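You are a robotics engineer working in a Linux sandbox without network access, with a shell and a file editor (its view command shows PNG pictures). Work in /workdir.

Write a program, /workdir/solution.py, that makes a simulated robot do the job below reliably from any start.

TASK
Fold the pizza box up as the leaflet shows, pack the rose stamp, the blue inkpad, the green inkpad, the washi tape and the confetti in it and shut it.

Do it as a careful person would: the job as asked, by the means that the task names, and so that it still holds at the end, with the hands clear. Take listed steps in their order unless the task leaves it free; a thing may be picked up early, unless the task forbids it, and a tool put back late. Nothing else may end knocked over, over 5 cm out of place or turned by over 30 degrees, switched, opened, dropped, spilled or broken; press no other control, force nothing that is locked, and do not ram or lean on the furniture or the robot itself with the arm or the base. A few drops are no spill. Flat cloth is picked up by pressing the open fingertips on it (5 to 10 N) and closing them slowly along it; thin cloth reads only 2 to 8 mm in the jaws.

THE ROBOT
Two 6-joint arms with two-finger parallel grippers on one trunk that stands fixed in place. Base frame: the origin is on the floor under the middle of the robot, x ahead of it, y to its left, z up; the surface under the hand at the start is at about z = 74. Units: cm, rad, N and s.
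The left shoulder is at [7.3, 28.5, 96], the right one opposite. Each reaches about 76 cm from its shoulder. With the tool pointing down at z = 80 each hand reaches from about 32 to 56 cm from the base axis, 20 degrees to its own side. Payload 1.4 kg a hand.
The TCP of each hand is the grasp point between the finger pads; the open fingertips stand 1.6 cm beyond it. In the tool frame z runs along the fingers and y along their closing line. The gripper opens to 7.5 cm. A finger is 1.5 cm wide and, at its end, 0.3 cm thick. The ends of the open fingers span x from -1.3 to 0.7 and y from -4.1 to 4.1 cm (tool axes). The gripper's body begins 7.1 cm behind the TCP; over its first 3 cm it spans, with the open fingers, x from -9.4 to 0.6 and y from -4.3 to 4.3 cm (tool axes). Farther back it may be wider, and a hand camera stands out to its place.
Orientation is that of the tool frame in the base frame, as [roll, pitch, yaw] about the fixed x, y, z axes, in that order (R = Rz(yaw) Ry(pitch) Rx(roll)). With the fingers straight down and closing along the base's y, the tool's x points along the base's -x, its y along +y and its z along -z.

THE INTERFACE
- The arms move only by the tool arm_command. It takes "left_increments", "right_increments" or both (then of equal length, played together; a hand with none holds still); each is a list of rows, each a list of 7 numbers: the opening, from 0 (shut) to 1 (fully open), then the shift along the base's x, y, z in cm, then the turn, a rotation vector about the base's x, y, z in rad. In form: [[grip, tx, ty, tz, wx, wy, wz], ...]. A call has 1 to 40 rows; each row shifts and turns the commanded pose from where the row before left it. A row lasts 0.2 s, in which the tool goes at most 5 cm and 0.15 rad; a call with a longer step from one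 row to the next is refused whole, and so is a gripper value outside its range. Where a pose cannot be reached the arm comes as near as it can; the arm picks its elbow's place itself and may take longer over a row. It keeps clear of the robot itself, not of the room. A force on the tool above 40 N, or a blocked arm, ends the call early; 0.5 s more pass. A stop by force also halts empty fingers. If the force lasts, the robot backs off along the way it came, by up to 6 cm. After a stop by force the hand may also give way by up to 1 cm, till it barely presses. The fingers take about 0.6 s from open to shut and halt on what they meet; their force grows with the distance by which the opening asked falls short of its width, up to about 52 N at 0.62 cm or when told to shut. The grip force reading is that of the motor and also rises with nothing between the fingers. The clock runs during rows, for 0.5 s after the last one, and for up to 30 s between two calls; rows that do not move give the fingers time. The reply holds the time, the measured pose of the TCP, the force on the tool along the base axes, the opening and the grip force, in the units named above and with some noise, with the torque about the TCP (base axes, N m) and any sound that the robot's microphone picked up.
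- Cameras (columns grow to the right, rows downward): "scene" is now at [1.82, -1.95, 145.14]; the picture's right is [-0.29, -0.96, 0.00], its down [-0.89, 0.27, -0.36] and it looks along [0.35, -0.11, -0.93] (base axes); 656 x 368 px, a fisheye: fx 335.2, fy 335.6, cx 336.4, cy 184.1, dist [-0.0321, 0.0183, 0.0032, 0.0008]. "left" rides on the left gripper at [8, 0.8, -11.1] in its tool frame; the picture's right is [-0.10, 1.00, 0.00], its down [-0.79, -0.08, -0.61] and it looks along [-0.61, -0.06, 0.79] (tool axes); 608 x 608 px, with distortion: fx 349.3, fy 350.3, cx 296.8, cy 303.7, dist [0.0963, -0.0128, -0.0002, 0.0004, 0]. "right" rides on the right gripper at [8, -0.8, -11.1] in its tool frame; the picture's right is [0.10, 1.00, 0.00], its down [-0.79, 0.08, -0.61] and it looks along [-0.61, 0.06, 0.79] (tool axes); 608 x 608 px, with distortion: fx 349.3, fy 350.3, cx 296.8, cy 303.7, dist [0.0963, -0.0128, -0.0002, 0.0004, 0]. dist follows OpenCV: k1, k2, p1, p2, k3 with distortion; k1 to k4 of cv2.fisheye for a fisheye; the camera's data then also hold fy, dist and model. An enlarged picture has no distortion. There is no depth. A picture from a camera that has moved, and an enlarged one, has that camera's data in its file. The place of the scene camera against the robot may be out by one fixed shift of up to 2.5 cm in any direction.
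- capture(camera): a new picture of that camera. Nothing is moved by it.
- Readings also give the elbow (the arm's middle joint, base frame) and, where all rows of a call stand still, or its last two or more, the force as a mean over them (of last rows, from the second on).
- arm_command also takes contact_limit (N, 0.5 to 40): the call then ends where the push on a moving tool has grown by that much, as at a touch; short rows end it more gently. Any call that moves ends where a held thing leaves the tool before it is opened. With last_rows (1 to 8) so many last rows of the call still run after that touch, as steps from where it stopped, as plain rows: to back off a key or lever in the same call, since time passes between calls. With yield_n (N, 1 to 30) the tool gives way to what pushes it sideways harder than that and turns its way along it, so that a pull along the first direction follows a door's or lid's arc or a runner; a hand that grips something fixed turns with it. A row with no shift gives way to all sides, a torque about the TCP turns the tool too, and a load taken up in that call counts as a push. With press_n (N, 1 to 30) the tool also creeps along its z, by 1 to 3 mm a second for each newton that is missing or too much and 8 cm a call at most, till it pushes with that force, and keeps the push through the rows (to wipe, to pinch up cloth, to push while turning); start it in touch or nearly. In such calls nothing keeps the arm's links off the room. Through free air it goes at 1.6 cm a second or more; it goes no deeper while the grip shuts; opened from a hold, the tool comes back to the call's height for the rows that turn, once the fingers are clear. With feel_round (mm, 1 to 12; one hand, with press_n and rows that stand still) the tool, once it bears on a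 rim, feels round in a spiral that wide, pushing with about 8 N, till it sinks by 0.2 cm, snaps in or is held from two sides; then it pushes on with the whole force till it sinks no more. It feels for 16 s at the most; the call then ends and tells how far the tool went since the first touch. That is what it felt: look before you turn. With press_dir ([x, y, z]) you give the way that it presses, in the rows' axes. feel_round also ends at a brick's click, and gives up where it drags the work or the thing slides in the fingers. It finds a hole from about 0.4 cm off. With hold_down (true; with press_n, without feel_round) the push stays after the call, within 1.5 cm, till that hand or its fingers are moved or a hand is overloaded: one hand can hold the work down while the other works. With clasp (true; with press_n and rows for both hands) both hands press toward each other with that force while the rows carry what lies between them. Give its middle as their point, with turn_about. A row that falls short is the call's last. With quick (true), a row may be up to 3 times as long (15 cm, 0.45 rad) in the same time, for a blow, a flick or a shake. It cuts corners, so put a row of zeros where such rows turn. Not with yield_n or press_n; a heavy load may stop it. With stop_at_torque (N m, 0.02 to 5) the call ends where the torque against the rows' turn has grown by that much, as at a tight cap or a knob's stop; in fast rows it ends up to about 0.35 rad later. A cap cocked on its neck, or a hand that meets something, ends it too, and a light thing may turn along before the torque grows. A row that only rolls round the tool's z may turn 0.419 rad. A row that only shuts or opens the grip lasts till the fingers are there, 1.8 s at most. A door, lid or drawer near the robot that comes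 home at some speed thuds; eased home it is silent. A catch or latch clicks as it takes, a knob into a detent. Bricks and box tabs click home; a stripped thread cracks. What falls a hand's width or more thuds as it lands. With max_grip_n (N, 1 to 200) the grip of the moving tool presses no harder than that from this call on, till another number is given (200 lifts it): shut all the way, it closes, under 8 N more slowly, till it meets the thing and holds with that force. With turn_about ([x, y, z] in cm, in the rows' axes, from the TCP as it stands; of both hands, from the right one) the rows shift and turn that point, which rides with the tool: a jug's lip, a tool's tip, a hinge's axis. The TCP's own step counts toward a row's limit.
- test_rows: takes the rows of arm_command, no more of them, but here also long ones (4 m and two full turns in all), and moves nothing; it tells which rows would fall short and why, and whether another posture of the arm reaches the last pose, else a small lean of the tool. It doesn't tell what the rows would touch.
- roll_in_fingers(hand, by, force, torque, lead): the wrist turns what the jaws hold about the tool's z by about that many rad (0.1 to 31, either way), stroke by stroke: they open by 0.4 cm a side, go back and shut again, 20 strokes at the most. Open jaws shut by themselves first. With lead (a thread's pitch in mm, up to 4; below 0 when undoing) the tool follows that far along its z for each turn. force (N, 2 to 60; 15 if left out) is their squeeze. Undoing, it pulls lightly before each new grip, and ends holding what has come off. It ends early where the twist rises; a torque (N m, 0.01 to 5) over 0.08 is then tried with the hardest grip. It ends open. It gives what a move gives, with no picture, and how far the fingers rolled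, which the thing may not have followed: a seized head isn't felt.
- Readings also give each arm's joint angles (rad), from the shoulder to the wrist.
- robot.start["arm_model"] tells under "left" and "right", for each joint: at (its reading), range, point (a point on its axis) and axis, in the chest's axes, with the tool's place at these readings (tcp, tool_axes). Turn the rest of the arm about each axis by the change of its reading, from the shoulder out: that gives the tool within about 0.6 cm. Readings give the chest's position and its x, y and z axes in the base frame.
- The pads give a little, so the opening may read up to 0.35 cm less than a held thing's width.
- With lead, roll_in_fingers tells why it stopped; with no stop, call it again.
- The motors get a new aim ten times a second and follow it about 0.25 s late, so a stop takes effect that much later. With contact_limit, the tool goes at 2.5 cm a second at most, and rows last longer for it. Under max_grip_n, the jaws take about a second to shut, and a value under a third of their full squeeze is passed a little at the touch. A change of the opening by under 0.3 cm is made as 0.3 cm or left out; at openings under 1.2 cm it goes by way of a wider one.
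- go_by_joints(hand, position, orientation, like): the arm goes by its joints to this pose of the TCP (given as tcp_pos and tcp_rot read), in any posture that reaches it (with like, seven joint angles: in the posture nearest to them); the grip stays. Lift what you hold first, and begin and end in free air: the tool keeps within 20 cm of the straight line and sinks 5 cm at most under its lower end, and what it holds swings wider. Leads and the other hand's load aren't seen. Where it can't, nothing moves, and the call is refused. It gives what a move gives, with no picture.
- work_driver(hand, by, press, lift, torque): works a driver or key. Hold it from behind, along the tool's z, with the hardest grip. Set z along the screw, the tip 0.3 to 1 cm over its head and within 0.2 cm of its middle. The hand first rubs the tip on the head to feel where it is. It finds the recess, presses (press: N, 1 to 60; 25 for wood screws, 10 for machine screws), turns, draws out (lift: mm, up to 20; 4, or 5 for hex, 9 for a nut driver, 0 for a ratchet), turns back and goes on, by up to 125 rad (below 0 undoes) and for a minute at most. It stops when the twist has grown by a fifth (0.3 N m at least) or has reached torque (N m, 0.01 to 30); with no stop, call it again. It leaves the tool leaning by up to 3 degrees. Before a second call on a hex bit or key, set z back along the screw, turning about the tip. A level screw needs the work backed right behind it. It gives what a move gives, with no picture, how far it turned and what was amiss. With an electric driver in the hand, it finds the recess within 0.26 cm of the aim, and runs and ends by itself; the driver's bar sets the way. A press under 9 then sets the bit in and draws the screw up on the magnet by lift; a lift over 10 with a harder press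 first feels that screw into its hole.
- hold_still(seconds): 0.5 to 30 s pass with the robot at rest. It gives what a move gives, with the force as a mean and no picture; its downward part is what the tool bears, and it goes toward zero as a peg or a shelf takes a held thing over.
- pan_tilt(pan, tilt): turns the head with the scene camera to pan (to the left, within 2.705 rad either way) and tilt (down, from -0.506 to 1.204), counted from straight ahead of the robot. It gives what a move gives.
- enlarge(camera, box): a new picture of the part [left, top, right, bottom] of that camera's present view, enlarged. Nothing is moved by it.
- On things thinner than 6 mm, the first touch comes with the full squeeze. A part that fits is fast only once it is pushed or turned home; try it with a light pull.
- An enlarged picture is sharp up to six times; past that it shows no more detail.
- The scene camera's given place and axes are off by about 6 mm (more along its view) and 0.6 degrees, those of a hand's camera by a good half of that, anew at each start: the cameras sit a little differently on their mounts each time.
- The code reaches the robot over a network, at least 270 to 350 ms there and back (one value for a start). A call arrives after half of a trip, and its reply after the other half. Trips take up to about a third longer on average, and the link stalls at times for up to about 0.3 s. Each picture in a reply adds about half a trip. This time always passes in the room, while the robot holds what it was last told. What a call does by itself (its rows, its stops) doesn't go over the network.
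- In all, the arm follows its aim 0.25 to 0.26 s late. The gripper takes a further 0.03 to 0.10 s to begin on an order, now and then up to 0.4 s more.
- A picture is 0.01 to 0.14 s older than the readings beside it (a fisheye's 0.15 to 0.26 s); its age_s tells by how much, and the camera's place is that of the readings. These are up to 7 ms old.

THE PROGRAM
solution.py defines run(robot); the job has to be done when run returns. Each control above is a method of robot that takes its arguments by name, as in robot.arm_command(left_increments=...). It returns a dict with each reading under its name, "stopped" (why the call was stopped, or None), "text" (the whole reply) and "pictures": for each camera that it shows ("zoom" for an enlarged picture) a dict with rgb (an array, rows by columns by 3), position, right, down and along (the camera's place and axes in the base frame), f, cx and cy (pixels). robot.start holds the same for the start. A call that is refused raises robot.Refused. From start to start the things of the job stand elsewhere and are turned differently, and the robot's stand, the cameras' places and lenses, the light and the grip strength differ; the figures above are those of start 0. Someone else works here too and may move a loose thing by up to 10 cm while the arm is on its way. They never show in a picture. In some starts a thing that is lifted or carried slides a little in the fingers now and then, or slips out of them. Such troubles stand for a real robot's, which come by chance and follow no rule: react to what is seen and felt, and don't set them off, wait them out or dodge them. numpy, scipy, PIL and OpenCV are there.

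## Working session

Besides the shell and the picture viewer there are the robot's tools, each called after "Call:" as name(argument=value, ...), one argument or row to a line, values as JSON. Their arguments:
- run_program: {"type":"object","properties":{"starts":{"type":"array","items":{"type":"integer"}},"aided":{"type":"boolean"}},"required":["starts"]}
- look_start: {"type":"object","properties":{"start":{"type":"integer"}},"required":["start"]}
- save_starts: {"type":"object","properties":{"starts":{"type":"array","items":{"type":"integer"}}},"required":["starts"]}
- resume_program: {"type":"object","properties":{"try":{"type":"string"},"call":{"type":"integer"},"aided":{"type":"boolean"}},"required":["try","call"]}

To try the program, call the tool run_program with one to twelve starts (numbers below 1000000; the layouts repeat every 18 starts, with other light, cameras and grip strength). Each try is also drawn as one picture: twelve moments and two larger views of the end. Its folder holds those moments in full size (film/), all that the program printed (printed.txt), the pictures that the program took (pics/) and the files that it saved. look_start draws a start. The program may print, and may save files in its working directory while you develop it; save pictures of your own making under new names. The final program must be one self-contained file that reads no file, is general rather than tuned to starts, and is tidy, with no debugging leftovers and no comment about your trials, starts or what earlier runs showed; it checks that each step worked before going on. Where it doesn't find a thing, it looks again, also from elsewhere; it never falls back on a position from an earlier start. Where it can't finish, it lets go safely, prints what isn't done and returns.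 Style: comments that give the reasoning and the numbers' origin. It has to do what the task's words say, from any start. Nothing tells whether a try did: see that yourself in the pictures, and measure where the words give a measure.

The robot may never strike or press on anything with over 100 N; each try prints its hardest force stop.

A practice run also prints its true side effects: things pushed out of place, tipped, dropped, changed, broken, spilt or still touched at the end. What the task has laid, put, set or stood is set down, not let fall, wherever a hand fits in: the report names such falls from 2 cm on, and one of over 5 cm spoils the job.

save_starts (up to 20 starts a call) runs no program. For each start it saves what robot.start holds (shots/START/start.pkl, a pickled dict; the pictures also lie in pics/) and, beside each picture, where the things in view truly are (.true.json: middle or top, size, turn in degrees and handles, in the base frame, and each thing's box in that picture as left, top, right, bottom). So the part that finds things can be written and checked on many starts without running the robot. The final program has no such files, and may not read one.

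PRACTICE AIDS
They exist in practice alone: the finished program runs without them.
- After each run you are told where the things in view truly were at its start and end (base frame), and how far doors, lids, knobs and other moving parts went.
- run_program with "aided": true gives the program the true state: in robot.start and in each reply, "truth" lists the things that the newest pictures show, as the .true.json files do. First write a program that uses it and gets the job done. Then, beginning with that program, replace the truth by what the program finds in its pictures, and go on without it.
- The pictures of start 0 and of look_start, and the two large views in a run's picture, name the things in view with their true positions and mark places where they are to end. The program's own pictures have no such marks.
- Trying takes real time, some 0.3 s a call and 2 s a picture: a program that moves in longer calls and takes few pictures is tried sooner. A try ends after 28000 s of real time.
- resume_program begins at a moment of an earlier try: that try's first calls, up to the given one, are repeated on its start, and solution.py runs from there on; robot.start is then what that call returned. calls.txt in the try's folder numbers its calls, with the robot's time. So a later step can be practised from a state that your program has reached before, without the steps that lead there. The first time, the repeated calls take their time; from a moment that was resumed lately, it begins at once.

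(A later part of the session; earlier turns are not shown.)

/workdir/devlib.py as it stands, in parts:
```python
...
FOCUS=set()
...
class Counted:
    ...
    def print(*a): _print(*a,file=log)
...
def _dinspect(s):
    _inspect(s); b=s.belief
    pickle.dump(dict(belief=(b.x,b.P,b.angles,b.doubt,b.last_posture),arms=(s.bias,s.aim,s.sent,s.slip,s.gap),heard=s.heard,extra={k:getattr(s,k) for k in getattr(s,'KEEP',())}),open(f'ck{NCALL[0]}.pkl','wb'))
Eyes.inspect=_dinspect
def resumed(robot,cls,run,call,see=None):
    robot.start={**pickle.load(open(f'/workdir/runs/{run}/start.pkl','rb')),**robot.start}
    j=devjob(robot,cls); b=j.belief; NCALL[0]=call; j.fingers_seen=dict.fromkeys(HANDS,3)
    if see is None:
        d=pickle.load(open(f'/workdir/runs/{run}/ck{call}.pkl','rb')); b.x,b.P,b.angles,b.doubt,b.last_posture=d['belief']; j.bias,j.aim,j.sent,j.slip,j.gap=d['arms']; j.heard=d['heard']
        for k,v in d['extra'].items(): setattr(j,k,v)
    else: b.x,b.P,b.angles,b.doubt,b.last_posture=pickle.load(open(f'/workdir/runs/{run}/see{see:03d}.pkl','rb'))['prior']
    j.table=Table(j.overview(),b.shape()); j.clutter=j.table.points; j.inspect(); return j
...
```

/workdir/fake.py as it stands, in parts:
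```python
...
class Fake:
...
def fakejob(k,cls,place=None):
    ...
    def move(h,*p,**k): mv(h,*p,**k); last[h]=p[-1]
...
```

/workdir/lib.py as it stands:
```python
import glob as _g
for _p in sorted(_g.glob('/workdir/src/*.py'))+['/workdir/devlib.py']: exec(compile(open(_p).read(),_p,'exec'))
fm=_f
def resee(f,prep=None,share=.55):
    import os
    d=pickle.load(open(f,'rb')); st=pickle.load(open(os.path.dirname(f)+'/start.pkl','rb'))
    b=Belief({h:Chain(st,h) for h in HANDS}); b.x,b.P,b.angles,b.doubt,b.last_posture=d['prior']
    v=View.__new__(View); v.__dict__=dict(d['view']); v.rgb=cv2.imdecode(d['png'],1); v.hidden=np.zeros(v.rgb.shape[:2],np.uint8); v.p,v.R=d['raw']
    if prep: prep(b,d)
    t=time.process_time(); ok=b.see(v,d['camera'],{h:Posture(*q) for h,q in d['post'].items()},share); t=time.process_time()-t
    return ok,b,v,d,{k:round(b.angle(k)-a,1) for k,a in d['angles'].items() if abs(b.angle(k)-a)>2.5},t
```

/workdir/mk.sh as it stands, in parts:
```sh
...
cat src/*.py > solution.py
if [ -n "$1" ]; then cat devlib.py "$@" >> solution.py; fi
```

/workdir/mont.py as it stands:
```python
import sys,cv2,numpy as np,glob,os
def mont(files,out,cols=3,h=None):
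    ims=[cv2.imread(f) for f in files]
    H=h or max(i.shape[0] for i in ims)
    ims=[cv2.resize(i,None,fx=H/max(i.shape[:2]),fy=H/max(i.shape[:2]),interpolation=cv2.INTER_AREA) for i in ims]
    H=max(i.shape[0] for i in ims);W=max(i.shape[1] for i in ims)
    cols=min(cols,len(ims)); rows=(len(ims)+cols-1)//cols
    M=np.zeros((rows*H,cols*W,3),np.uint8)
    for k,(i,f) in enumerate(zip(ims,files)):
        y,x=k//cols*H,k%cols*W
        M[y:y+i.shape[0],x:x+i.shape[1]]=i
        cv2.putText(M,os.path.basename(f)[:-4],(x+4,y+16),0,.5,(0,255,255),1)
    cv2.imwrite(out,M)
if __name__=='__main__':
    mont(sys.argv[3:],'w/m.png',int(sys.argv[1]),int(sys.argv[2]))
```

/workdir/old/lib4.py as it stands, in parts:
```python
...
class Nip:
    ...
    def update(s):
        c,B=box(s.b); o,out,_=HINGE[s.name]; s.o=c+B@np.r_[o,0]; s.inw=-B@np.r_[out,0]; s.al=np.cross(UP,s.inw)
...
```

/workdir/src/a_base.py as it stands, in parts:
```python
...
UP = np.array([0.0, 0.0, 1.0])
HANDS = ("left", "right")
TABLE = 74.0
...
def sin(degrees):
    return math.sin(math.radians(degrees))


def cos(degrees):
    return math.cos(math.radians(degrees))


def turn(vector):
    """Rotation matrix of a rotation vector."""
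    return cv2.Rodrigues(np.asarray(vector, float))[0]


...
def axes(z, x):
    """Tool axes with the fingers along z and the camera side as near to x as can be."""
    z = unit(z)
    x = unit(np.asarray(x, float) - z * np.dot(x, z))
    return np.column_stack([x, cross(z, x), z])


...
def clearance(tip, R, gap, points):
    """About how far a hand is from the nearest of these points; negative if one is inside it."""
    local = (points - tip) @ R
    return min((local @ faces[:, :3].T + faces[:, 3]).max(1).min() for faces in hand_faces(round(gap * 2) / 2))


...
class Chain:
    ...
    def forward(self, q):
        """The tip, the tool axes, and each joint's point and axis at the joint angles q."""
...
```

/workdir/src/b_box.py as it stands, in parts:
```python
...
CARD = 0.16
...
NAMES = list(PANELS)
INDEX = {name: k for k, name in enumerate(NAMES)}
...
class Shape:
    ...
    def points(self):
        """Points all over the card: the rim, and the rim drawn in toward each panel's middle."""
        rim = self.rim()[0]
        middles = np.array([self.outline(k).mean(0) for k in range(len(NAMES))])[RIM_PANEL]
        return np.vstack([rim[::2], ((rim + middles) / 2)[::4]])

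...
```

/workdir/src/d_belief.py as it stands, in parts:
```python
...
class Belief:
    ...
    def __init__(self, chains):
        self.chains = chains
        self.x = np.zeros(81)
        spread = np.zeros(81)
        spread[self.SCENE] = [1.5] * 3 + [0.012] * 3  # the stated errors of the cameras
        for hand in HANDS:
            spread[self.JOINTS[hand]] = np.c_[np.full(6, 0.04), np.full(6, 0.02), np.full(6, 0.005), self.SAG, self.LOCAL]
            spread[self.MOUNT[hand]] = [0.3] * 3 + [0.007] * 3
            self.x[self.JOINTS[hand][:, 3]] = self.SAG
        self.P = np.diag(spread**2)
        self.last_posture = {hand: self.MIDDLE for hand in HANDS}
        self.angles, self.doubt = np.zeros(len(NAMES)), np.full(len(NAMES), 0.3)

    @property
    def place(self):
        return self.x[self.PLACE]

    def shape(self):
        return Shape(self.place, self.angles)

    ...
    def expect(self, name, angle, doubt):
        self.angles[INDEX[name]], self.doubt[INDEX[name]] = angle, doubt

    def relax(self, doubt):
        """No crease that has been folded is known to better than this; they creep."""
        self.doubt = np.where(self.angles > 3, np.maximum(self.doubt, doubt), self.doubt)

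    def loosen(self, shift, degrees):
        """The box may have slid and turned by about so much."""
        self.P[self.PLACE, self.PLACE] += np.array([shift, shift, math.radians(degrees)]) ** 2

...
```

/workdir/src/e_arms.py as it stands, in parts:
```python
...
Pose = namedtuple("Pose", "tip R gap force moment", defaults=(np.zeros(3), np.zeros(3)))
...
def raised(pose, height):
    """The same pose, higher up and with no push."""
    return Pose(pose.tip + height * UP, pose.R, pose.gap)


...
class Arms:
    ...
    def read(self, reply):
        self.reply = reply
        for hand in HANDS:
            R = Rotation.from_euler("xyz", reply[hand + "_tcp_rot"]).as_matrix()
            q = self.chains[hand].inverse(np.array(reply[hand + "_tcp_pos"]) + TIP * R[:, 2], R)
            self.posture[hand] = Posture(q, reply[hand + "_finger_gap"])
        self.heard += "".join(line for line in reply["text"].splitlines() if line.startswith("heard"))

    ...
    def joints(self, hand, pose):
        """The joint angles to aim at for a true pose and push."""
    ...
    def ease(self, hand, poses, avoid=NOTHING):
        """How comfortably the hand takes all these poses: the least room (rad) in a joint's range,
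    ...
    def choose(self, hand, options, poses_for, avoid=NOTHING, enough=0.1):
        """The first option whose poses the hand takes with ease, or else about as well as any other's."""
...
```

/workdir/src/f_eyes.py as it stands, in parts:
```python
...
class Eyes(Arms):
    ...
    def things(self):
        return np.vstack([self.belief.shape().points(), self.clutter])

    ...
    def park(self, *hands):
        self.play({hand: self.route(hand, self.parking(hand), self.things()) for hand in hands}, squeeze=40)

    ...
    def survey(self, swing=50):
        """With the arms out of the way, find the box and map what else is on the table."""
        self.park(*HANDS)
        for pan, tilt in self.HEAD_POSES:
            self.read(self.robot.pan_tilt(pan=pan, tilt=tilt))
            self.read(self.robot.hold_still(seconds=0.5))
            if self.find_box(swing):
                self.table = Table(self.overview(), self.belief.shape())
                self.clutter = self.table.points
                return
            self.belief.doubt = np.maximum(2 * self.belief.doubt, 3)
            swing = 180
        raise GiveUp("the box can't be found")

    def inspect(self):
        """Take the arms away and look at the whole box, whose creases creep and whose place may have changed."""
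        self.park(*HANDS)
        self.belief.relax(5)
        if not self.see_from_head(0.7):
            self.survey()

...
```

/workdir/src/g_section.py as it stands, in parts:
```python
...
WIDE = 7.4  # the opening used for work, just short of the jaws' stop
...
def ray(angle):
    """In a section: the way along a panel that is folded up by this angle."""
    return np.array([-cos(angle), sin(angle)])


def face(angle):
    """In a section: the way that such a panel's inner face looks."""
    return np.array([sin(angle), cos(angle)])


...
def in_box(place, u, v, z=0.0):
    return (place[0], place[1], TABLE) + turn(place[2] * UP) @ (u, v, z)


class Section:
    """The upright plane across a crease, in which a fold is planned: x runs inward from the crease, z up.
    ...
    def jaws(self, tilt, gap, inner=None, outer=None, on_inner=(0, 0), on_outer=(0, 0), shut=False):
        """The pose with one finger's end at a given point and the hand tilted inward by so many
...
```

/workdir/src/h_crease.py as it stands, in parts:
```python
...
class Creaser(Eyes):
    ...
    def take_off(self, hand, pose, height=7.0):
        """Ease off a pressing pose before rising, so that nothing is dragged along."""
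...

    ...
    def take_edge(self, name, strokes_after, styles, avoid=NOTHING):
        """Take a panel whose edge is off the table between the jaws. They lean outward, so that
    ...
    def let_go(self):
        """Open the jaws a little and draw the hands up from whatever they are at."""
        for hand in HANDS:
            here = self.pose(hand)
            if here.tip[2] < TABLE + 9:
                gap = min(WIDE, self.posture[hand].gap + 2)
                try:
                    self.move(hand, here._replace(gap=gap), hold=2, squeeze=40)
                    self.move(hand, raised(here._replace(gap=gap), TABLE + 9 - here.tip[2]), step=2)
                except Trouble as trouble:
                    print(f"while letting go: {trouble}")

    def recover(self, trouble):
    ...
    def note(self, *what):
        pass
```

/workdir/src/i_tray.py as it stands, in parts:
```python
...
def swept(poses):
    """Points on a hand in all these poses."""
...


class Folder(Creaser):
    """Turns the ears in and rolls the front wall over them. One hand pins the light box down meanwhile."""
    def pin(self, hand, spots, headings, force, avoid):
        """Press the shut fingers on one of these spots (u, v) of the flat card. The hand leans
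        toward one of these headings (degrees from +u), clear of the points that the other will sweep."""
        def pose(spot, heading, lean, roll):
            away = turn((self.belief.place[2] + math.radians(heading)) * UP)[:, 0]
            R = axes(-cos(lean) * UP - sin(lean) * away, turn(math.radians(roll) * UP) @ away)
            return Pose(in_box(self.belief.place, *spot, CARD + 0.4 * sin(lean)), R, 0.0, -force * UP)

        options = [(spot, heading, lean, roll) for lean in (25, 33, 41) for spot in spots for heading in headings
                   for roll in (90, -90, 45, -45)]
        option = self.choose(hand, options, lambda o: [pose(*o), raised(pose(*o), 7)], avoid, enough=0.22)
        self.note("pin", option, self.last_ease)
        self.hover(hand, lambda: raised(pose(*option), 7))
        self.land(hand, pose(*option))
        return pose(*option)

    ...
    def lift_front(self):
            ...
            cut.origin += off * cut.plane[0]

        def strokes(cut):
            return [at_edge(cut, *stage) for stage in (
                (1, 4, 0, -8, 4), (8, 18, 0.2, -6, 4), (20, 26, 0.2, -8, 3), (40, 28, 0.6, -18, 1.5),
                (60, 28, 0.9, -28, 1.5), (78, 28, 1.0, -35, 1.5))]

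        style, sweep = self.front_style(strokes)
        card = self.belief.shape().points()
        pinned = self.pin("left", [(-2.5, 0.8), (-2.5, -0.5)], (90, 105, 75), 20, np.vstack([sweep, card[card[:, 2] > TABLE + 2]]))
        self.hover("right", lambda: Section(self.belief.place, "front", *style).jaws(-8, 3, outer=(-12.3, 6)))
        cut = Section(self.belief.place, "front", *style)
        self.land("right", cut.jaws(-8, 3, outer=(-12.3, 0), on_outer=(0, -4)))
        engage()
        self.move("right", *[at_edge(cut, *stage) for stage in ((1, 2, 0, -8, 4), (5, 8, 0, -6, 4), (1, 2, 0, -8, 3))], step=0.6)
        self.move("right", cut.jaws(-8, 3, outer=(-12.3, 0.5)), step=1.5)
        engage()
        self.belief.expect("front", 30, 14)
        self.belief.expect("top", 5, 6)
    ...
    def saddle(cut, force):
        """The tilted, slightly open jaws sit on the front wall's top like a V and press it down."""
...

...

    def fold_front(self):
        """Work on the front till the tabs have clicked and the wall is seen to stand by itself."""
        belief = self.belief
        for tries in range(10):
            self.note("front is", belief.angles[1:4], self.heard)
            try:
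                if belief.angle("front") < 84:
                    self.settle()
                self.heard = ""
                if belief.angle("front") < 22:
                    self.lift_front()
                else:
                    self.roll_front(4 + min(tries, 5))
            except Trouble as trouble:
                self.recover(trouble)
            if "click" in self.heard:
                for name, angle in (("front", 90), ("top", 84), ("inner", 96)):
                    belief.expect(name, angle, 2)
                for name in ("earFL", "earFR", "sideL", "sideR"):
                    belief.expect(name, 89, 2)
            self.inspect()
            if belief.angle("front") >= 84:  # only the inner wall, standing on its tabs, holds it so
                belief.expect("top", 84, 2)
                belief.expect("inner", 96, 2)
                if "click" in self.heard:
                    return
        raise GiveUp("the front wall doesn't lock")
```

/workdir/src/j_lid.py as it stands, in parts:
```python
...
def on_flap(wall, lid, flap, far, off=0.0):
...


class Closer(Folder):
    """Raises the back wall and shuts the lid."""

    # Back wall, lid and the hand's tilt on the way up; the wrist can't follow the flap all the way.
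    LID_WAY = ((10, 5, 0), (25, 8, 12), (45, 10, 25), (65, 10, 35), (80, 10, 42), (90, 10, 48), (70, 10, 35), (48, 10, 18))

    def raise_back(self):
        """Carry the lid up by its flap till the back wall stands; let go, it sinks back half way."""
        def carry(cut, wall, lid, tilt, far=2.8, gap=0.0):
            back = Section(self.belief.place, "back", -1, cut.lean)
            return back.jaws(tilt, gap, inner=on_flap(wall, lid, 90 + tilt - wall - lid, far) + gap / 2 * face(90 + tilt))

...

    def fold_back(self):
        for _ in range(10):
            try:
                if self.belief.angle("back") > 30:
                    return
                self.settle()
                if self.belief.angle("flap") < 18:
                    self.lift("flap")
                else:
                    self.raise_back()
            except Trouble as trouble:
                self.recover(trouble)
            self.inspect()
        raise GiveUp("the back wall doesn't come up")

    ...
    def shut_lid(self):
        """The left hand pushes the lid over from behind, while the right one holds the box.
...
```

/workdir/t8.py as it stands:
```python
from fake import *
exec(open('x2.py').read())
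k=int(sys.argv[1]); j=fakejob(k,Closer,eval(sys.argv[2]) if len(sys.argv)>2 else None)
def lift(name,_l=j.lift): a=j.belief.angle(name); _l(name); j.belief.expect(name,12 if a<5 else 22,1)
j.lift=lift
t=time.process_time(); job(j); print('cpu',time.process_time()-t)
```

```bash
cd /workdir && for r in 048 049 050 051; do ls -d runs/${r}_*; done; sed -n '/^def run/,$p' runs/048_start16/solution.py | cut -c1-250 | head -16; cut -c1-200 runs/048_start16/printed.txt | head -12; python mont.py 3 600 runs/071_start13/film/07_1171s.png runs/071_start13/see029.jpg runs/071_start13/see030.jpg
```

```text
runs/048_start16
runs/049_start16
runs/050_start16
runs/051_start16
def run(robot):
    b=restore(robot,BLOB); look(b,'left'); cB=box(b); h='left'
    def say(t):
        look(b,'right'); tip=(b.true(h)[0]-cB[0])@cB[1]; print(t,tip[1:],b.force(h)[1:],((b.true('right')[0]-cB[0])@cB[1])[1:],b.force('right')[1:],tstr(b.last).replace('LFE=90 ','').replace('FW=90 WT=84 IW=96','')[4:])
    V=lambda vz,T,g,F=(0,0),u=-.3,lean=30:vpose(b,cB,u,vz,T,g,F,lean=lean)
    P=lambda be,ga,s,off,T,F=(0,0):V(lidpt(be,ga,s,off),T,0,F,lean=20)
    n=Nip(b,'right','front wall',side=1); r=np.radians
    b.path(h,[V(fl(0,0,75,2.6),-15,0,lean=0)]); b.path(h,[V(fl(0,0,75,2.6),-15,.2,lean=0),V(fl(0,0,75,2.6),-15,.2),V(fl(0,0,75,2.6),-15,0)],hold=3); say('regrip')
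    b.path(h,[V(fl(be,ga,90+T-be-ga,2.8),T,0) for be,ga,T in [(10,5,0),(25,8,12),(45,10,25),(65,10,35),(80,10,42),(90,10,48)]],step=2); say('up')
    b.path(h,[V(fl(be,10,90+T-be-10,2.8),T,0) for be,T in ((70,35),(48,18))],step=2); b.path(h,[V(fl(48,10,50,3),18,.6)],hold=2); b.path(h,[V(fl(48,10,50,7),18,.6)]); look(b); print(tstr(b.last))
    b.path(h,[V(lidpt(45,9,13.2)+[4,7],-10,0),V(lidpt(45,9,13.2)+[5,0],-35,0),P(45,9,10,-2,-50)]); say('behind')
    checkpoint(b,'behind')
    for be,ga,T in [(60,8,-45),(80,10,-35),(90,15,-30),(90,35,-25),(90,46,-25)]:
        b.path(h,[P(be,ga,10,-.4,T)],step=2); say(f'{be} {ga}')
    checkpoint(b,'half')
    if ang(b,'lid')<40: return
front wall [(np.float64(78.15746348951322), 1)]
regrip [25.97  2.49] [-0.1  0. ] [-7.14  4.43] [-0.1  4.8] [39.9, 13.0, 74.2] -1.0 t1 LS=89  LID=2 FL=72 LW=84 RW=93
up [ 3.07 20.36] [ 5.7 -0.7] [-7.18  4.44] [-1.1  6.5] [40.0, 13.3, 74.7] -1.0 t5 LS=89  LID=9 FL=35 LW=84 RW=93
box [40.3, 13.2, 74.3] -1.0 t2 LS=89 RS=90 LFE=90 FW=90 WT=84 IW=96 FL=48 LW=84 RW=93
behind [20.44 11.94] [4.9 8.3] [-7.3   4.42] [-3.6  7.4] [40.6, 12.5, 74.1] -4.0 t0 LS=89 RS=90 LBE=89 FW=90 WT=84 IW=95 FL=51 LW=84 RW=93
CHECKPOINT behind 1169.1
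60 8 [13.92 15.54] [3.9 4.4] [-7.42  4.45] [-2.   6.7] [40.7, 12.3, 74.1] -5.0 t0 LS=89 RS=90 LBE=89 FW=90 WT=84 IW=95 LID=43 FL=51 LW=84 RW=93
80 10 [ 8.34 15.46] [1.1 0. ] [-7.41  4.45] [-2.9  5.9] [40.7, 12.3, 74.1] -5.0 t0 LS=89 RS=90 FW=90 WT=84 IW=95 BW=54 LID=44 FL=51 LW=84 RW=93
90 15 [ 4.87 14.86] [1. 0.] [-7.41  4.46] [-2.4  6.3] [40.7, 12.3, 74.1] -5.0 t0 LS=89 RS=90 FW=90 WT=84 IW=95 BW=67 LID=44 FL=51 LW=84 RW=93
90 35 [ 1.75 13.76] [1.5 0. ] [-7.41  4.46] [-2.4  5.9] [40.7, 12.3, 74.1] -5.0 t0 LS=89 RS=90 FW=90 WT=84 IW=95 BW=77 LID=49 FL=51 LW=84 RW=93
90 46 [ 0.22 12.73] [0.  1.2] [-7.4   4.45] [-3.   5.8] [40.7, 12.3, 74.1] -5.0 t0 LS=89 RS=90 FW=90 WT=84 IW=95 BW=81 LID=54 FL=51 LW=86 RW=93
CHECKPOINT half 1178.5
```

View /workdir/w/m.png

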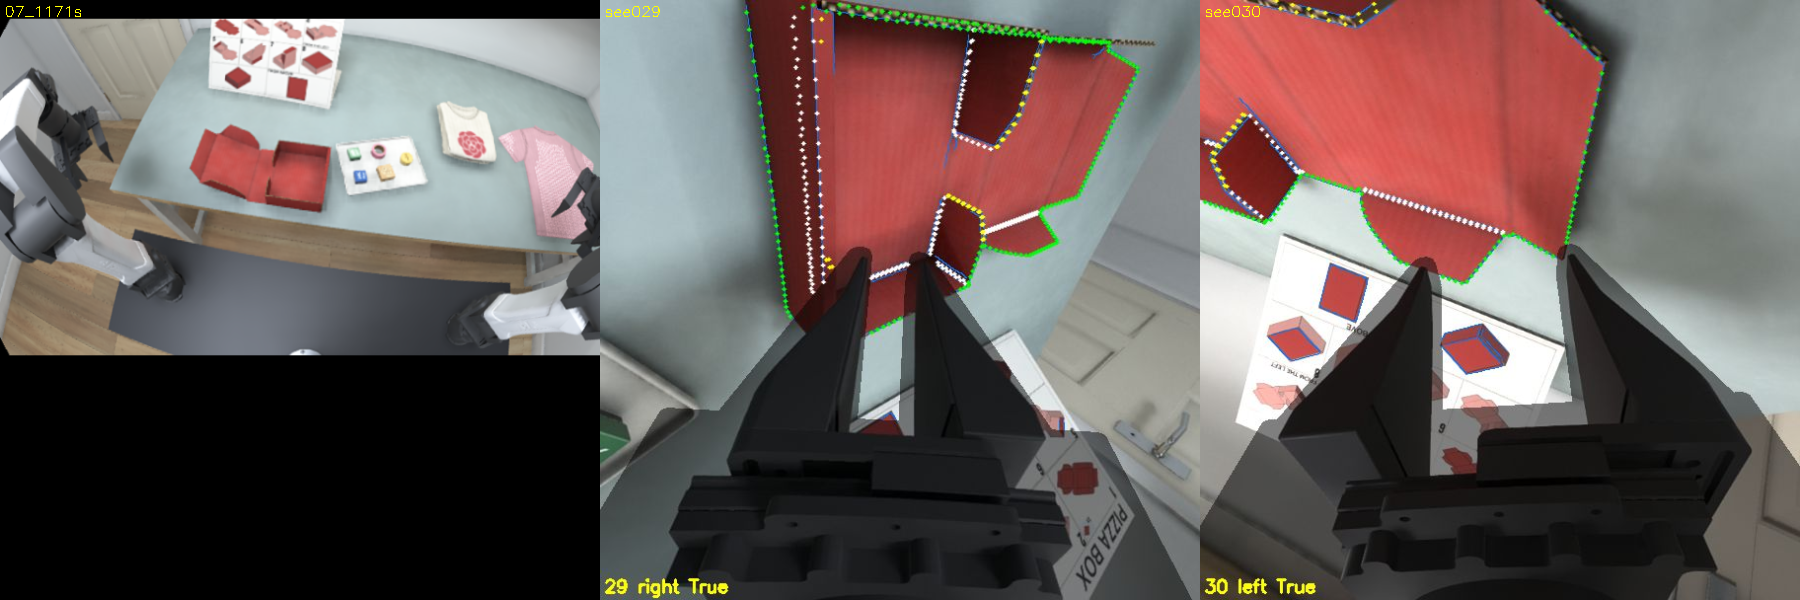

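```bash
cd /workdir && cat > t9.py <<'E'
from fake import *
j=fakejob(2,Closer,[40,15,-.03]); b=j.belief
for n,a in dict(sideL=89,sideR=89,earFL=89,earFR=89,earBL=88,earBR=88,front=90,top=84,inner=96,wingL=88,wingR=88,flap=22).items(): b.expect(n,a,1)
def links(h,pose):
    q=j.joints(h,pose); tip,R,p,_=j.chains[h].forward(q); P=np.vstack([p[1:],tip-8*R[:,2]])
    return np.vstack([np.linspace(a,c,12) for a,c in zip(P,P[1:])])
def carry(lean,wall,lid,tilt,far=2.8):
    return Section(b.place,'back',-1,lean).jaws(tilt,0,inner=on_flap(wall,lid,90+tilt-wall-lid,far))
def pose(spot, heading, lean, roll):
    away = turn((b.place[2] + math.radians(heading)) * UP)[:, 0]
    R = axes(-cos(lean) * UP - sin(lean) * away, turn(math.radians(roll) * UP) @ away)
    return Pose(in_box(b.place, *spot, CARD + 0.4 * sin(lean)), R, 0.0, -15 * UP)
card=b.shape().points(); card=card[card[:,2]>TABLE+2]
for W in ((65,10,35),(80,10,42),(90,10,48),(90,10,30)):
  L=carry(30,*W); print(W,'ease left',round(j.ease('left',[L]),2)); res=[]
  for spot in ((0,0),(2.5,1),(3,-1),(0,2)):
    for heading in (-60,-90,-110,-130):
      for lean in (25,33,41):
        for roll in (90,-90,45,-45,0):
            p=pose(spot,heading,lean,roll); e=j.ease('right',[p,raised(p,7)],np.vstack([card,swept([L])]))
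            if e>.08:
                d=np.linalg.norm(links('left',L)[:,None]-links('right',p),axis=2).min(); res.append((round(d,1),round(e,2),spot,heading,lean,roll))
  print(len(res),sorted(res)[::-1][:7])
  v=Folder.saddle(Section(b.place,'front',1,0),5); print('V',np.linalg.norm(links('left',L)[:,None]-links('right',v),axis=2).min())
E
python t9.py | sed 's/np.float64//g'
```

```text
(65, 10, 35) ease left 0.81
11 [((20.1), (0.11), (2.5, 1), -90, 41, 0), ((19.2), (0.16), (0, 2), -90, 41, 0), ((18.5), (0.09), (3, -1), -90, 33, 0), ((17.7), (0.08), (0, 0), -110, 33, 0), ((17.4), (0.17), (0, 0), -90, 33, 0), ((17.4), (0.08), (0, 2), -110, 33, 45), ((17.3), (0.08), (0, 0), -130, 33, 45)]
V 23.759890466010336
(80, 10, 42) ease left 0.57
0 []
V 16.821948213750932
(90, 10, 48) ease left 0.37
0 []
V 11.268073672090857
(90, 10, 30) ease left 0.59
0 []
V 18.797588087151343
```

```bash
cd /workdir && cat >> t9.py <<'E'
print()
for W in ((85,10,28),):
  L=carry(30,*W); res=[]
  for spot in ((0,0),(2.5,1),(3,-1),(0,2),(-2,0),(3,2.5)):
    for heading in (-30,-60,-90,-110,-130):
      for lean in (15,25,33,41):
        for roll in (90,-90,45,-45,0):
            p=pose(spot,heading,lean,roll); r=j.ease('right',[p,raised(p,7)]); c=clearance(*p[:3],card); l=min(clearance(*q[:3],swept([L])) for q in (p,))
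            d=np.linalg.norm(links('left',L)[:,None]-links('right',p),axis=2).min()
            res.append((round(min(r,c/10,l/20,(d-10)/20),2),round(r,2),round(c,1),round(l,1),round(d,1),spot,heading,lean,roll))
  for r in sorted(res)[::-1][:14]: print(r)
E
python t9.py | sed 's/np.float64//g' | tail -14
```

```text
((0.19), (0.22), (1.9), (4.7), (15.8), (0, 2), -90, 41, 0)
((0.17), (0.43), (1.8), (3.4), (14.0), (0, 0), -90, 33, 0)
((0.16), (0.43), (1.6), (3.4), (13.9), (-2, 0), -90, 33, 0)
((0.12), 0.19, (1.8), (2.4), (12.8), (3, 2.5), -130, 25, -45)
((0.11), 0.42, (1.1), (2.7), (13.9), (2.5, 1), -90, 33, 0)
((0.11), (0.22), (1.1), (4.8), (16.7), (2.5, 1), -90, 41, 0)
((0.1), (0.47), (1.0), (2.7), (15.1), (3, 2.5), -130, 33, -45)
((0.1), 0.46, (1.0), (2.4), (12.8), (-2, 0), -110, 15, -90)
((0.1), (0.43), (1.2), (2.0), (13.1), (3, 2.5), -110, 33, 0)
((0.1), 0.33, (1.2), (2.0), (12.2), (0, 2), -130, 15, -90)
((0.1), 0.27, (1.0), (2.7), (13.5), (0, 0), -110, 15, -90)
((0.09), (0.43), (0.9), (4.3), (15.2), (3, -1), -90, 33, 0)
((0.09), (0.43), (0.9), (1.9), (14.3), (-2, 0), -130, 33, 0)
((0.09), 0.4, (1.3), (1.8), (11.9), (3, -1), -130, 25, 0)
```

```bash
cd /workdir && python - <<'E'
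def sub(f,a,b,n=1):
    s=open(f).read(); assert a in s,(f,a); open(f,'w').write(s.replace(a,b,n))
sub('src/i_tray.py',"for roll in (90, -90, 45, -45)]","for roll in (90, -90, 45, -45, 0)]")
sub('src/i_tray.py','''        option = self.choose(hand, options, lambda o: [pose(*o), raised(pose(*o), 7)], avoid, enough=0.22)''',
'''        card = self.belief.shape().points()
        avoid = np.vstack([avoid, card[card[:, 2] > TABLE + 2]])
        option = self.choose(hand, options, lambda o: [pose(*o), raised(pose(*o), 7)], avoid, enough=0.22)''')
sub('src/i_tray.py','''        card = self.belief.shape().points()
        pinned = self.pin("left", [(-2.5, 0.8), (-2.5, -0.5)], (90, 105, 75), 20, np.vstack([sweep, card[card[:, 2] > TABLE + 2]]))''',
'''        pinned = self.pin("left", [(-2.5, 0.8), (-2.5, -0.5)], (90, 105, 75), 20, sweep)''')
sub('src/i_tray.py','''                belief.expect("top", 84, 2)
                belief.expect("inner", 96, 2)
                if "click" in self.heard:
                    return
''','''                if "click" in self.heard:
                    return belief.fix(self.LOCKED)
                belief.expect("top", 72, 2)
                belief.expect("inner", 104, 2)
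''')
sub('src/i_tray.py','''                for name, angle in (("front", 90), ("top", 84), ("inner", 96)):
                    belief.expect(name, angle, 2)
                for name in ("earFL", "earFR", "sideL", "sideR"):
                    belief.expect(name, 89, 2)
''','''                for name, angle in self.LOCKED.items():
                    belief.expect(name, angle, 2)
''')
sub('src/i_tray.py','''    def fold_front(self):''','''    LOCKED = {"front": 89.5, "top": 84, "inner": 96, "earFL": 89.5, "earFR": 89.5, "sideL": 89, "sideR": 89}

    def fold_front(self):''')
sub('src/d_belief.py','''        self.angles, self.doubt = np.zeros(len(NAMES)), np.full(len(NAMES), 0.3)
''','''        self.angles, self.doubt = np.zeros(len(NAMES)), np.full(len(NAMES), 0.3)
        self.fixed = np.zeros(len(NAMES), bool)
''')
sub('src/d_belief.py','''    def relax(self, doubt):
        """No crease that has been folded is known to better than this; they creep."""
        self.doubt = np.where(self.angles > 3, np.maximum(self.doubt, doubt), self.doubt)
''','''    def fix(self, angles):
        """These creases are locked at these angles from now on."""
        for name, angle in angles.items():
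            self.expect(name, angle, 0.3)
            self.fixed[INDEX[name]] = True

    def relax(self, doubt, folded=3):
        """No loose crease that has been folded so far is known to better than this; they creep."""
        self.doubt = np.where((self.angles > folded) & ~self.fixed, np.maximum(self.doubt, doubt), self.doubt)
''')
sub('src/f_eyes.py','''            self.belief.doubt = np.maximum(2 * self.belief.doubt, 3)
''','''            self.belief.relax(np.maximum(2 * self.belief.doubt, 3), folded=-90)
''')
sub('src/h_crease.py','''        for hand in HANDS:
            here = self.pose(hand)
            if here.tip[2] < TABLE + 9:
                gap = min(WIDE, self.posture[hand].gap + 2)
                try:
                    self.move(hand, here._replace(gap=gap), hold=2, squeeze=40)
                    self.move(hand, raised(here._replace(gap=gap), TABLE + 9 - here.tip[2]), step=2)
                except Trouble as trouble:
                    print(f"while letting go: {trouble}")
''','''        for hand in sorted(HANDS, key=lambda hand: -self.pose(hand).tip[2]):
            here = self.pose(hand)._replace(gap=min(WIDE, self.posture[hand].gap + 2))
            if np.linalg.norm(self.things() - here.tip, axis=1).min() < 6:
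                way = (TABLE + 9 - here.tip[2]) * UP if here.tip[2] < TABLE + 6 else -4 * here.R[:, 2]
                try:
                    self.move(hand, here, hold=2, squeeze=40)
                    self.move(hand, here._replace(tip=here.tip + way), step=2)
                except Trouble as trouble:
                    print(f"while letting go: {trouble}")
''')
s=open('src/j_lid.py').read()
a=s.index("    # Back wall, lid and the hand's tilt"); b=s.index("    def fold_back")
s=s[:a]+'''    # Back wall, lid and the hand's tilt, up and half way down again. The flap is folded upright at
    # first; then the hand lags behind it, which keeps it clear of the other one.
    LID_WAY = ((2, 0, 5), (12, 3, 8), (28, 5, 14), (45, 6, 20), (65, 6, 25), (85, 6, 28), (65, 6, 20), (45, 6, 10))

    def raise_back(self):
        """Carry the lid up by its flap till the back wall stands; let go, it sinks back half way.

        The lid is kept taut, or its own crease would fold instead; and the tray would rather tip
        up than let the crease break, so the right hand pins its bottom."""
        def carry(lean, wall, lid, tilt, far=2.8, gap=0.0):
            point = on_flap(wall, lid, 90 + tilt - wall - lid, far) + gap / 2 * face(90 + tilt)
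            pull = 0 if gap else 1.5
            return Section(self.belief.place, "back", -1, lean).jaws(tilt, gap, inner=point, on_inner=pull * ray(wall + lid))

        def strokes(cut, depth):
            return [carry(cut.lean, *stage) for stage in self.LID_WAY[:6]]

        pinned = self.pin("right", [(0, 0), (0, 2), (-2, 0)], (-90, -110), 15, swept([carry(30, *self.LID_WAY[5])]))
        styles = [(-1, lean, 0.0, tilt) for tilt in (-25, -15) for lean in (20, 30, 10, 38)]
        cut, depth, _ = self.take_edge("flap", strokes, styles, swept([pinned]))
        self.note("raise", self.last_ease)
        for name, angle in (("back", 35), ("lid", 8), ("flap", 48)):
            self.belief.expect(name, angle, 15)
        self.move("left", *[carry(cut.lean, *stage, cut.width - depth) for stage in self.LID_WAY[:6]], step=2, hold=1)
        self.note("lid up", np.array(self.reply["left_contact_force"]))
        self.move("left", *[carry(cut.lean, *stage, cut.width - depth) for stage in self.LID_WAY[6:]], step=2)
        self.move("left", carry(cut.lean, *self.LID_WAY[-1], 3, 4.5), hold=2)
        self.move("left", carry(cut.lean, *self.LID_WAY[-1], 8, 4.5))
        self.belief.loosen(0.5, 2)
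        self.park("left")
        self.take_off("right", pinned)

'''+s[b:]
open('src/j_lid.py','w').write(s)
sub('devlib.py',"extra={k:getattr(s,k) for k in getattr(s,'KEEP',())})","fixed=b.fixed,extra={k:getattr(s,k) for k in getattr(s,'KEEP',())})")
sub('devlib.py',"j.heard=d['heard']\n","j.heard=d['heard']; b.fixed=d.get('fixed',b.fixed)\n")
E
cat > x4.py <<'E'
@guarded
def run(robot):
    j=resumed(robot,Closer,'071_start13',428); j.belief.fix(j.LOCKED)
    FOCUS.update({'back','lid','flap'}); j.raise_back(); j.inspect(); j.note('back done',j.belief.angles)
    if j.belief.angle('back')<25: return
    FOCUS.update({'wingL','wingR'}); j.shut_lid(); j.inspect(); j.note('shut',j.belief.angles)
E
./mk.sh x4.py; python t8.py 2 | grep -A12 "pin \|style flap .-1 [1-4]" | tail -22; python t8.py 2 | grep  "pin "; grep -n "" runs/071_start13/calls.txt | sed -n 424,429p
```

```text
357 style sideL [1 33 3.2 -12] 0.14
366 pinch 0.16 -12 [] 33
384 shut 0.72
387 leaning
400 front done
400 angle wingL 0
400 style wingL [1 0 0 40] 0.38
--
578 pin [[0 2] -90 41 0] 0.12
586 style flap [-1 20 0 -25] 0.43
593 pinch 0.16 -25 [] 20
593 raise 0.43
599 lid up [-0.6 0.5 0.6]
615 back done
615 shut [-1 15] 0.08
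615 style front [1 0] 0.72
633 half
637 off
640 guide [61 70 3.2 0.7]
642 guide [63 85 3.2 1.4]
643 guide [64 98 3.2 2]
644 guide [67 112 3.2 2.5]
170 pin [[0 -15] -90 25 -90] 0.35
204 pin [[0 -15] -90 25 -90] 0.35
241 pin [[6 -16.5] -73 33 -90] 0.2
279 pin [[-6 -16.5] -125 41 45] 0.2
318 pin [[-2.5 0.8] 105 25 45] 0.11
578 pin [[0 2] -90 41 0] 0.12
424:424 980.7 s arm_command
425:425 982.2 s arm_command
426:426 984.0 s arm_command
427:427 986.5 s arm_command
428:428 986.8 s enlarge
429:429 993.7 s arm_command
```

Call:
resume_program(
  try="071_start13",
  call=428,
  aided=true,
)

```text
start 13: the program ran to its end; ended at 1051 s after 26 calls; force stops 1, the hardest at 40 N; side effects: kit box front is still touched; kit box roll is still touched; kit box inner is still touched; picture: runs/072_start13/film.png
truly, at the start (base frame, cm): pizza box middle [52.3, 23.0, 74.1], turned -2.0 degrees; rose stamp middle [45.7, -13.5, 75.4], turned 23.0 degrees; pizza box inside top [52.3, 23.1, 74.2], turned -2.0 degrees; blue inkpad middle [43.4, -6.7, 75.3], turned 14.0 degrees; green inkpad middle [50.2, -4.6, 75.3], turned 21.0 degrees; washi tape middle [52.5, -11.4, 75.3], turned 18.0 degrees; confetti middle [51.2, -19.4, 75.4], turned 18.0 degrees; pizza box left front ear middle [41.3, 13.7, 74.1], turned to -0.0 degrees (shut 90.0, open 0.0); pizza box left side middle [41.6, 23.3, 74.1], turned to -0.0 degrees (shut 90.0, open 0.0); pizza box front wall middle [52.0, 13.3, 74.1], turned to -0.0 degrees (shut 90.0, open 0.0); pizza box wall top middle [51.9, 10.5, 74.1], turned to -0.0 degrees (shut 90.0, open 0.0); pizza box left back ear middle [42.0, 32.9, 74.1], turned to 0.0 degrees (shut 90.0, open 0.0); pizza box inner wall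 middle [51.8, 7.6, 74.1], turned to -0.0 degrees (shut 90.0, open 0.0); pizza box back wall middle [52.7, 32.6, 74.1], turned to -0.0 degrees (shut 90.0, open 0.0); pizza box left lid wing middle [43.3, 42.5, 74.1], turned to 0.0 degrees (shut 90.0, open 0.0); pizza box right front ear middle [62.6, 12.9, 74.1], turned to -0.0 degrees (shut 90.0, open 0.0)
truly, at the end (base frame, cm): pizza box middle [40.5, 14.7, 74.2], turned -1.0 degrees; rose stamp middle [45.7, -13.5, 75.4], turned 23.0 degrees; pizza box inside top [40.5, 14.9, 74.3], turned -1.0 degrees; blue inkpad middle [43.4, -6.7, 75.3], turned 14.0 degrees; green inkpad middle [50.2, -4.6, 75.3], turned 21.0 degrees; washi tape middle [52.5, -11.4, 75.3], turned 18.0 degrees; confetti middle [51.2, -19.4, 75.4], turned 18.0 degrees; pizza box wall top middle [40.3, 8.0, 79.4], turned to 83.8 degrees (shut 90.0, open 0.0); pizza box front wall middle [40.3, 7.7, 76.9], turned to 89.5 degrees (shut 90.0, open 0.0); pizza box inner wall middle [40.3, 8.3, 76.9], turned to 95.4 degrees (shut 90.0, open 0.0); pizza box right front ear middle [45.6, 7.8, 76.9], turned to 89.6 degrees (shut 90.0, open 0.0); pizza box left front ear middle [35.2, 8.0, 76.8], turned to 89.6 degrees (shut 90.0, open 0.0); pizza box lid flap middle [40.9, 38.6, 85.0], turned to 42.7 degrees (shut 90.0, open 0.0); pizza box lid middle [40.8, 32.1, 79.8], turned to -0.5 degrees (shut 90.0, open 0.0); pizza box right side middle [48.6, 14.6, 76.8], turned to 88.9 degrees (shut 90.0, open 0.0); pizza box left lid wing middle [33.0, 31.6, 81.7], turned to 88.3 degrees (shut 90.0, open 0.0)
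truly, parts that move: pizza box left front ear turns from 90 (shut) to 0 (open) degrees: -0 at the start, -0 to 89.9 on the way, 89.6 at the end; pizza box left side turns from 90 (shut) to 0 (open) degrees: -0 at the start, -0 to 91.5 on the way, 91.1 at the end; pizza box front wall turns from 90 (shut) to 0 (open) degrees: -0 at the start, -0 to 90.5 on the way, 89.5 at the end; pizza box wall top turns from 90 (shut) to 0 (open) degrees: -0 at the start, -0 to 98 on the way, 83.8 at the end; pizza box left back ear turns from 90 (shut) to 0 (open) degrees: 0 at the start, 0 to 89.5 on the way, 88.5 at the end; pizza box inner wall turns from 90 (shut) to 0 (open) degrees: -0 at the start, -0 to 106.9 on the way, 95.4 at the end; pizza box back wall turns from 90 (shut) to 0 (open) degrees: -0 at the start, -0.1 to 85.7 on the way, 30.1 at the end; pizza box left lid wing turns from 90 (shut) to 0 (open) degrees: 0 at the start, 0 to 162.2 on the way, 88.3 at the end
```

```bash
cd /workdir && cut -c1-220 runs/072_start13/log.txt
```

```text
988/431 pin [[0 2] -90 41 0] 0.12 | flap=22 lid=-0 back=0 [40.3 14.9 -2]
1002/435 touch [-0.63 -0.45 0.17] | flap=22 lid=-0 back=0 [40.3 15 -2]
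1004/436 style flap [-1 20 0 -25] 0.41 | flap=22 lid=-0 back=0 [40.3 15 -2]
1012/440 pinch 0.17 -25 [] 20 | flap=63 lid=-0 back=0 [40.3 15 -2]
1012/440 raise 0.41 | flap=63 lid=-0 back=0 [40.3 15 -2]
1018/441 lid up [-0.8 1.9 -3.4] | flap=26 lid=-0 back=86 [40.3 15 -2]
1034/448 back done [0 89.49 84 96 28.64 1.84 41.63 89.32 89.38 89.5 87.49 89.04 86.92 89.5 68.61] | flap=43 lid=-0 back=30 [40.4 15.1 -2]
1034/448 shut [-1 15] -0.11 | wingL=88 flap=43 lid=-0 wingR=70 back=30 [40.4 15.1 -2]
1034/448 style front [1 0] 0.43 | wingL=88 flap=43 lid=-0 wingR=70 back=30 [40.4 15.1 -2]
  STOP in move:935 < shut_lid:1803 < run:1939 < run:1928 rows 12 tip [40.33 38.47 77.83] z [0.26 -0.83 -0.49] F [0.0, 1.9, -0.6] q [-0.64 1.09 1.34 1.24 0.56 -0.7] call 454 []
Traceback (most recent call last):
  File "solution.py", line 1928, in run
    try: f(robot)
         ~^^^^^^^
  File "solution.py", line 1939, in run
    FOCUS.update({'wingL','wingR'}); j.shut_lid(); j.inspect(); j.note('shut',j.belief.angles)
                                     ~~~~~~~~~~^^
  File "solution.py", line 1803, in shut_lid
    self.move("left", self.behind_lid(back, wall, lid, 1), *[self.behind_lid(back, *stage) for stage in way], step=2)
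    ~~~~~~~~~^^^^^^^^^^^^^^^^^^^^^^^^^^^^^^^^^^^^^^^^^^^^^^^^^^^^^^^^^^^^^^^^^^^^^^^^^^^^^^^^^^^^^^^^^^^^^^^^^^^^^^^^
  File "solution.py", line 935, in move
    self.play({hand: self.track(hand, poses, step)}, hold, squeeze)
    ~~~~~~~~~^^^^^^^^^^^^^^^^^^^^^^^^^^^^^^^^^^^^^^^^^^^^^^^^^^^^^^
  File "solution.py", line 1890, in _dplay
    try: return _play(s,tracks,*a,**k)
                ~~~~~^^^^^^^^^^^^^^^^^
  File "solution.py", line 931, in play
    raise Trouble(stop)
<run_path>.Trouble: stopped in row 3 (left hand): the force on the tool passed its limit at 40 N (the readings are from after the stop); the commanded pose is now the measured one
```

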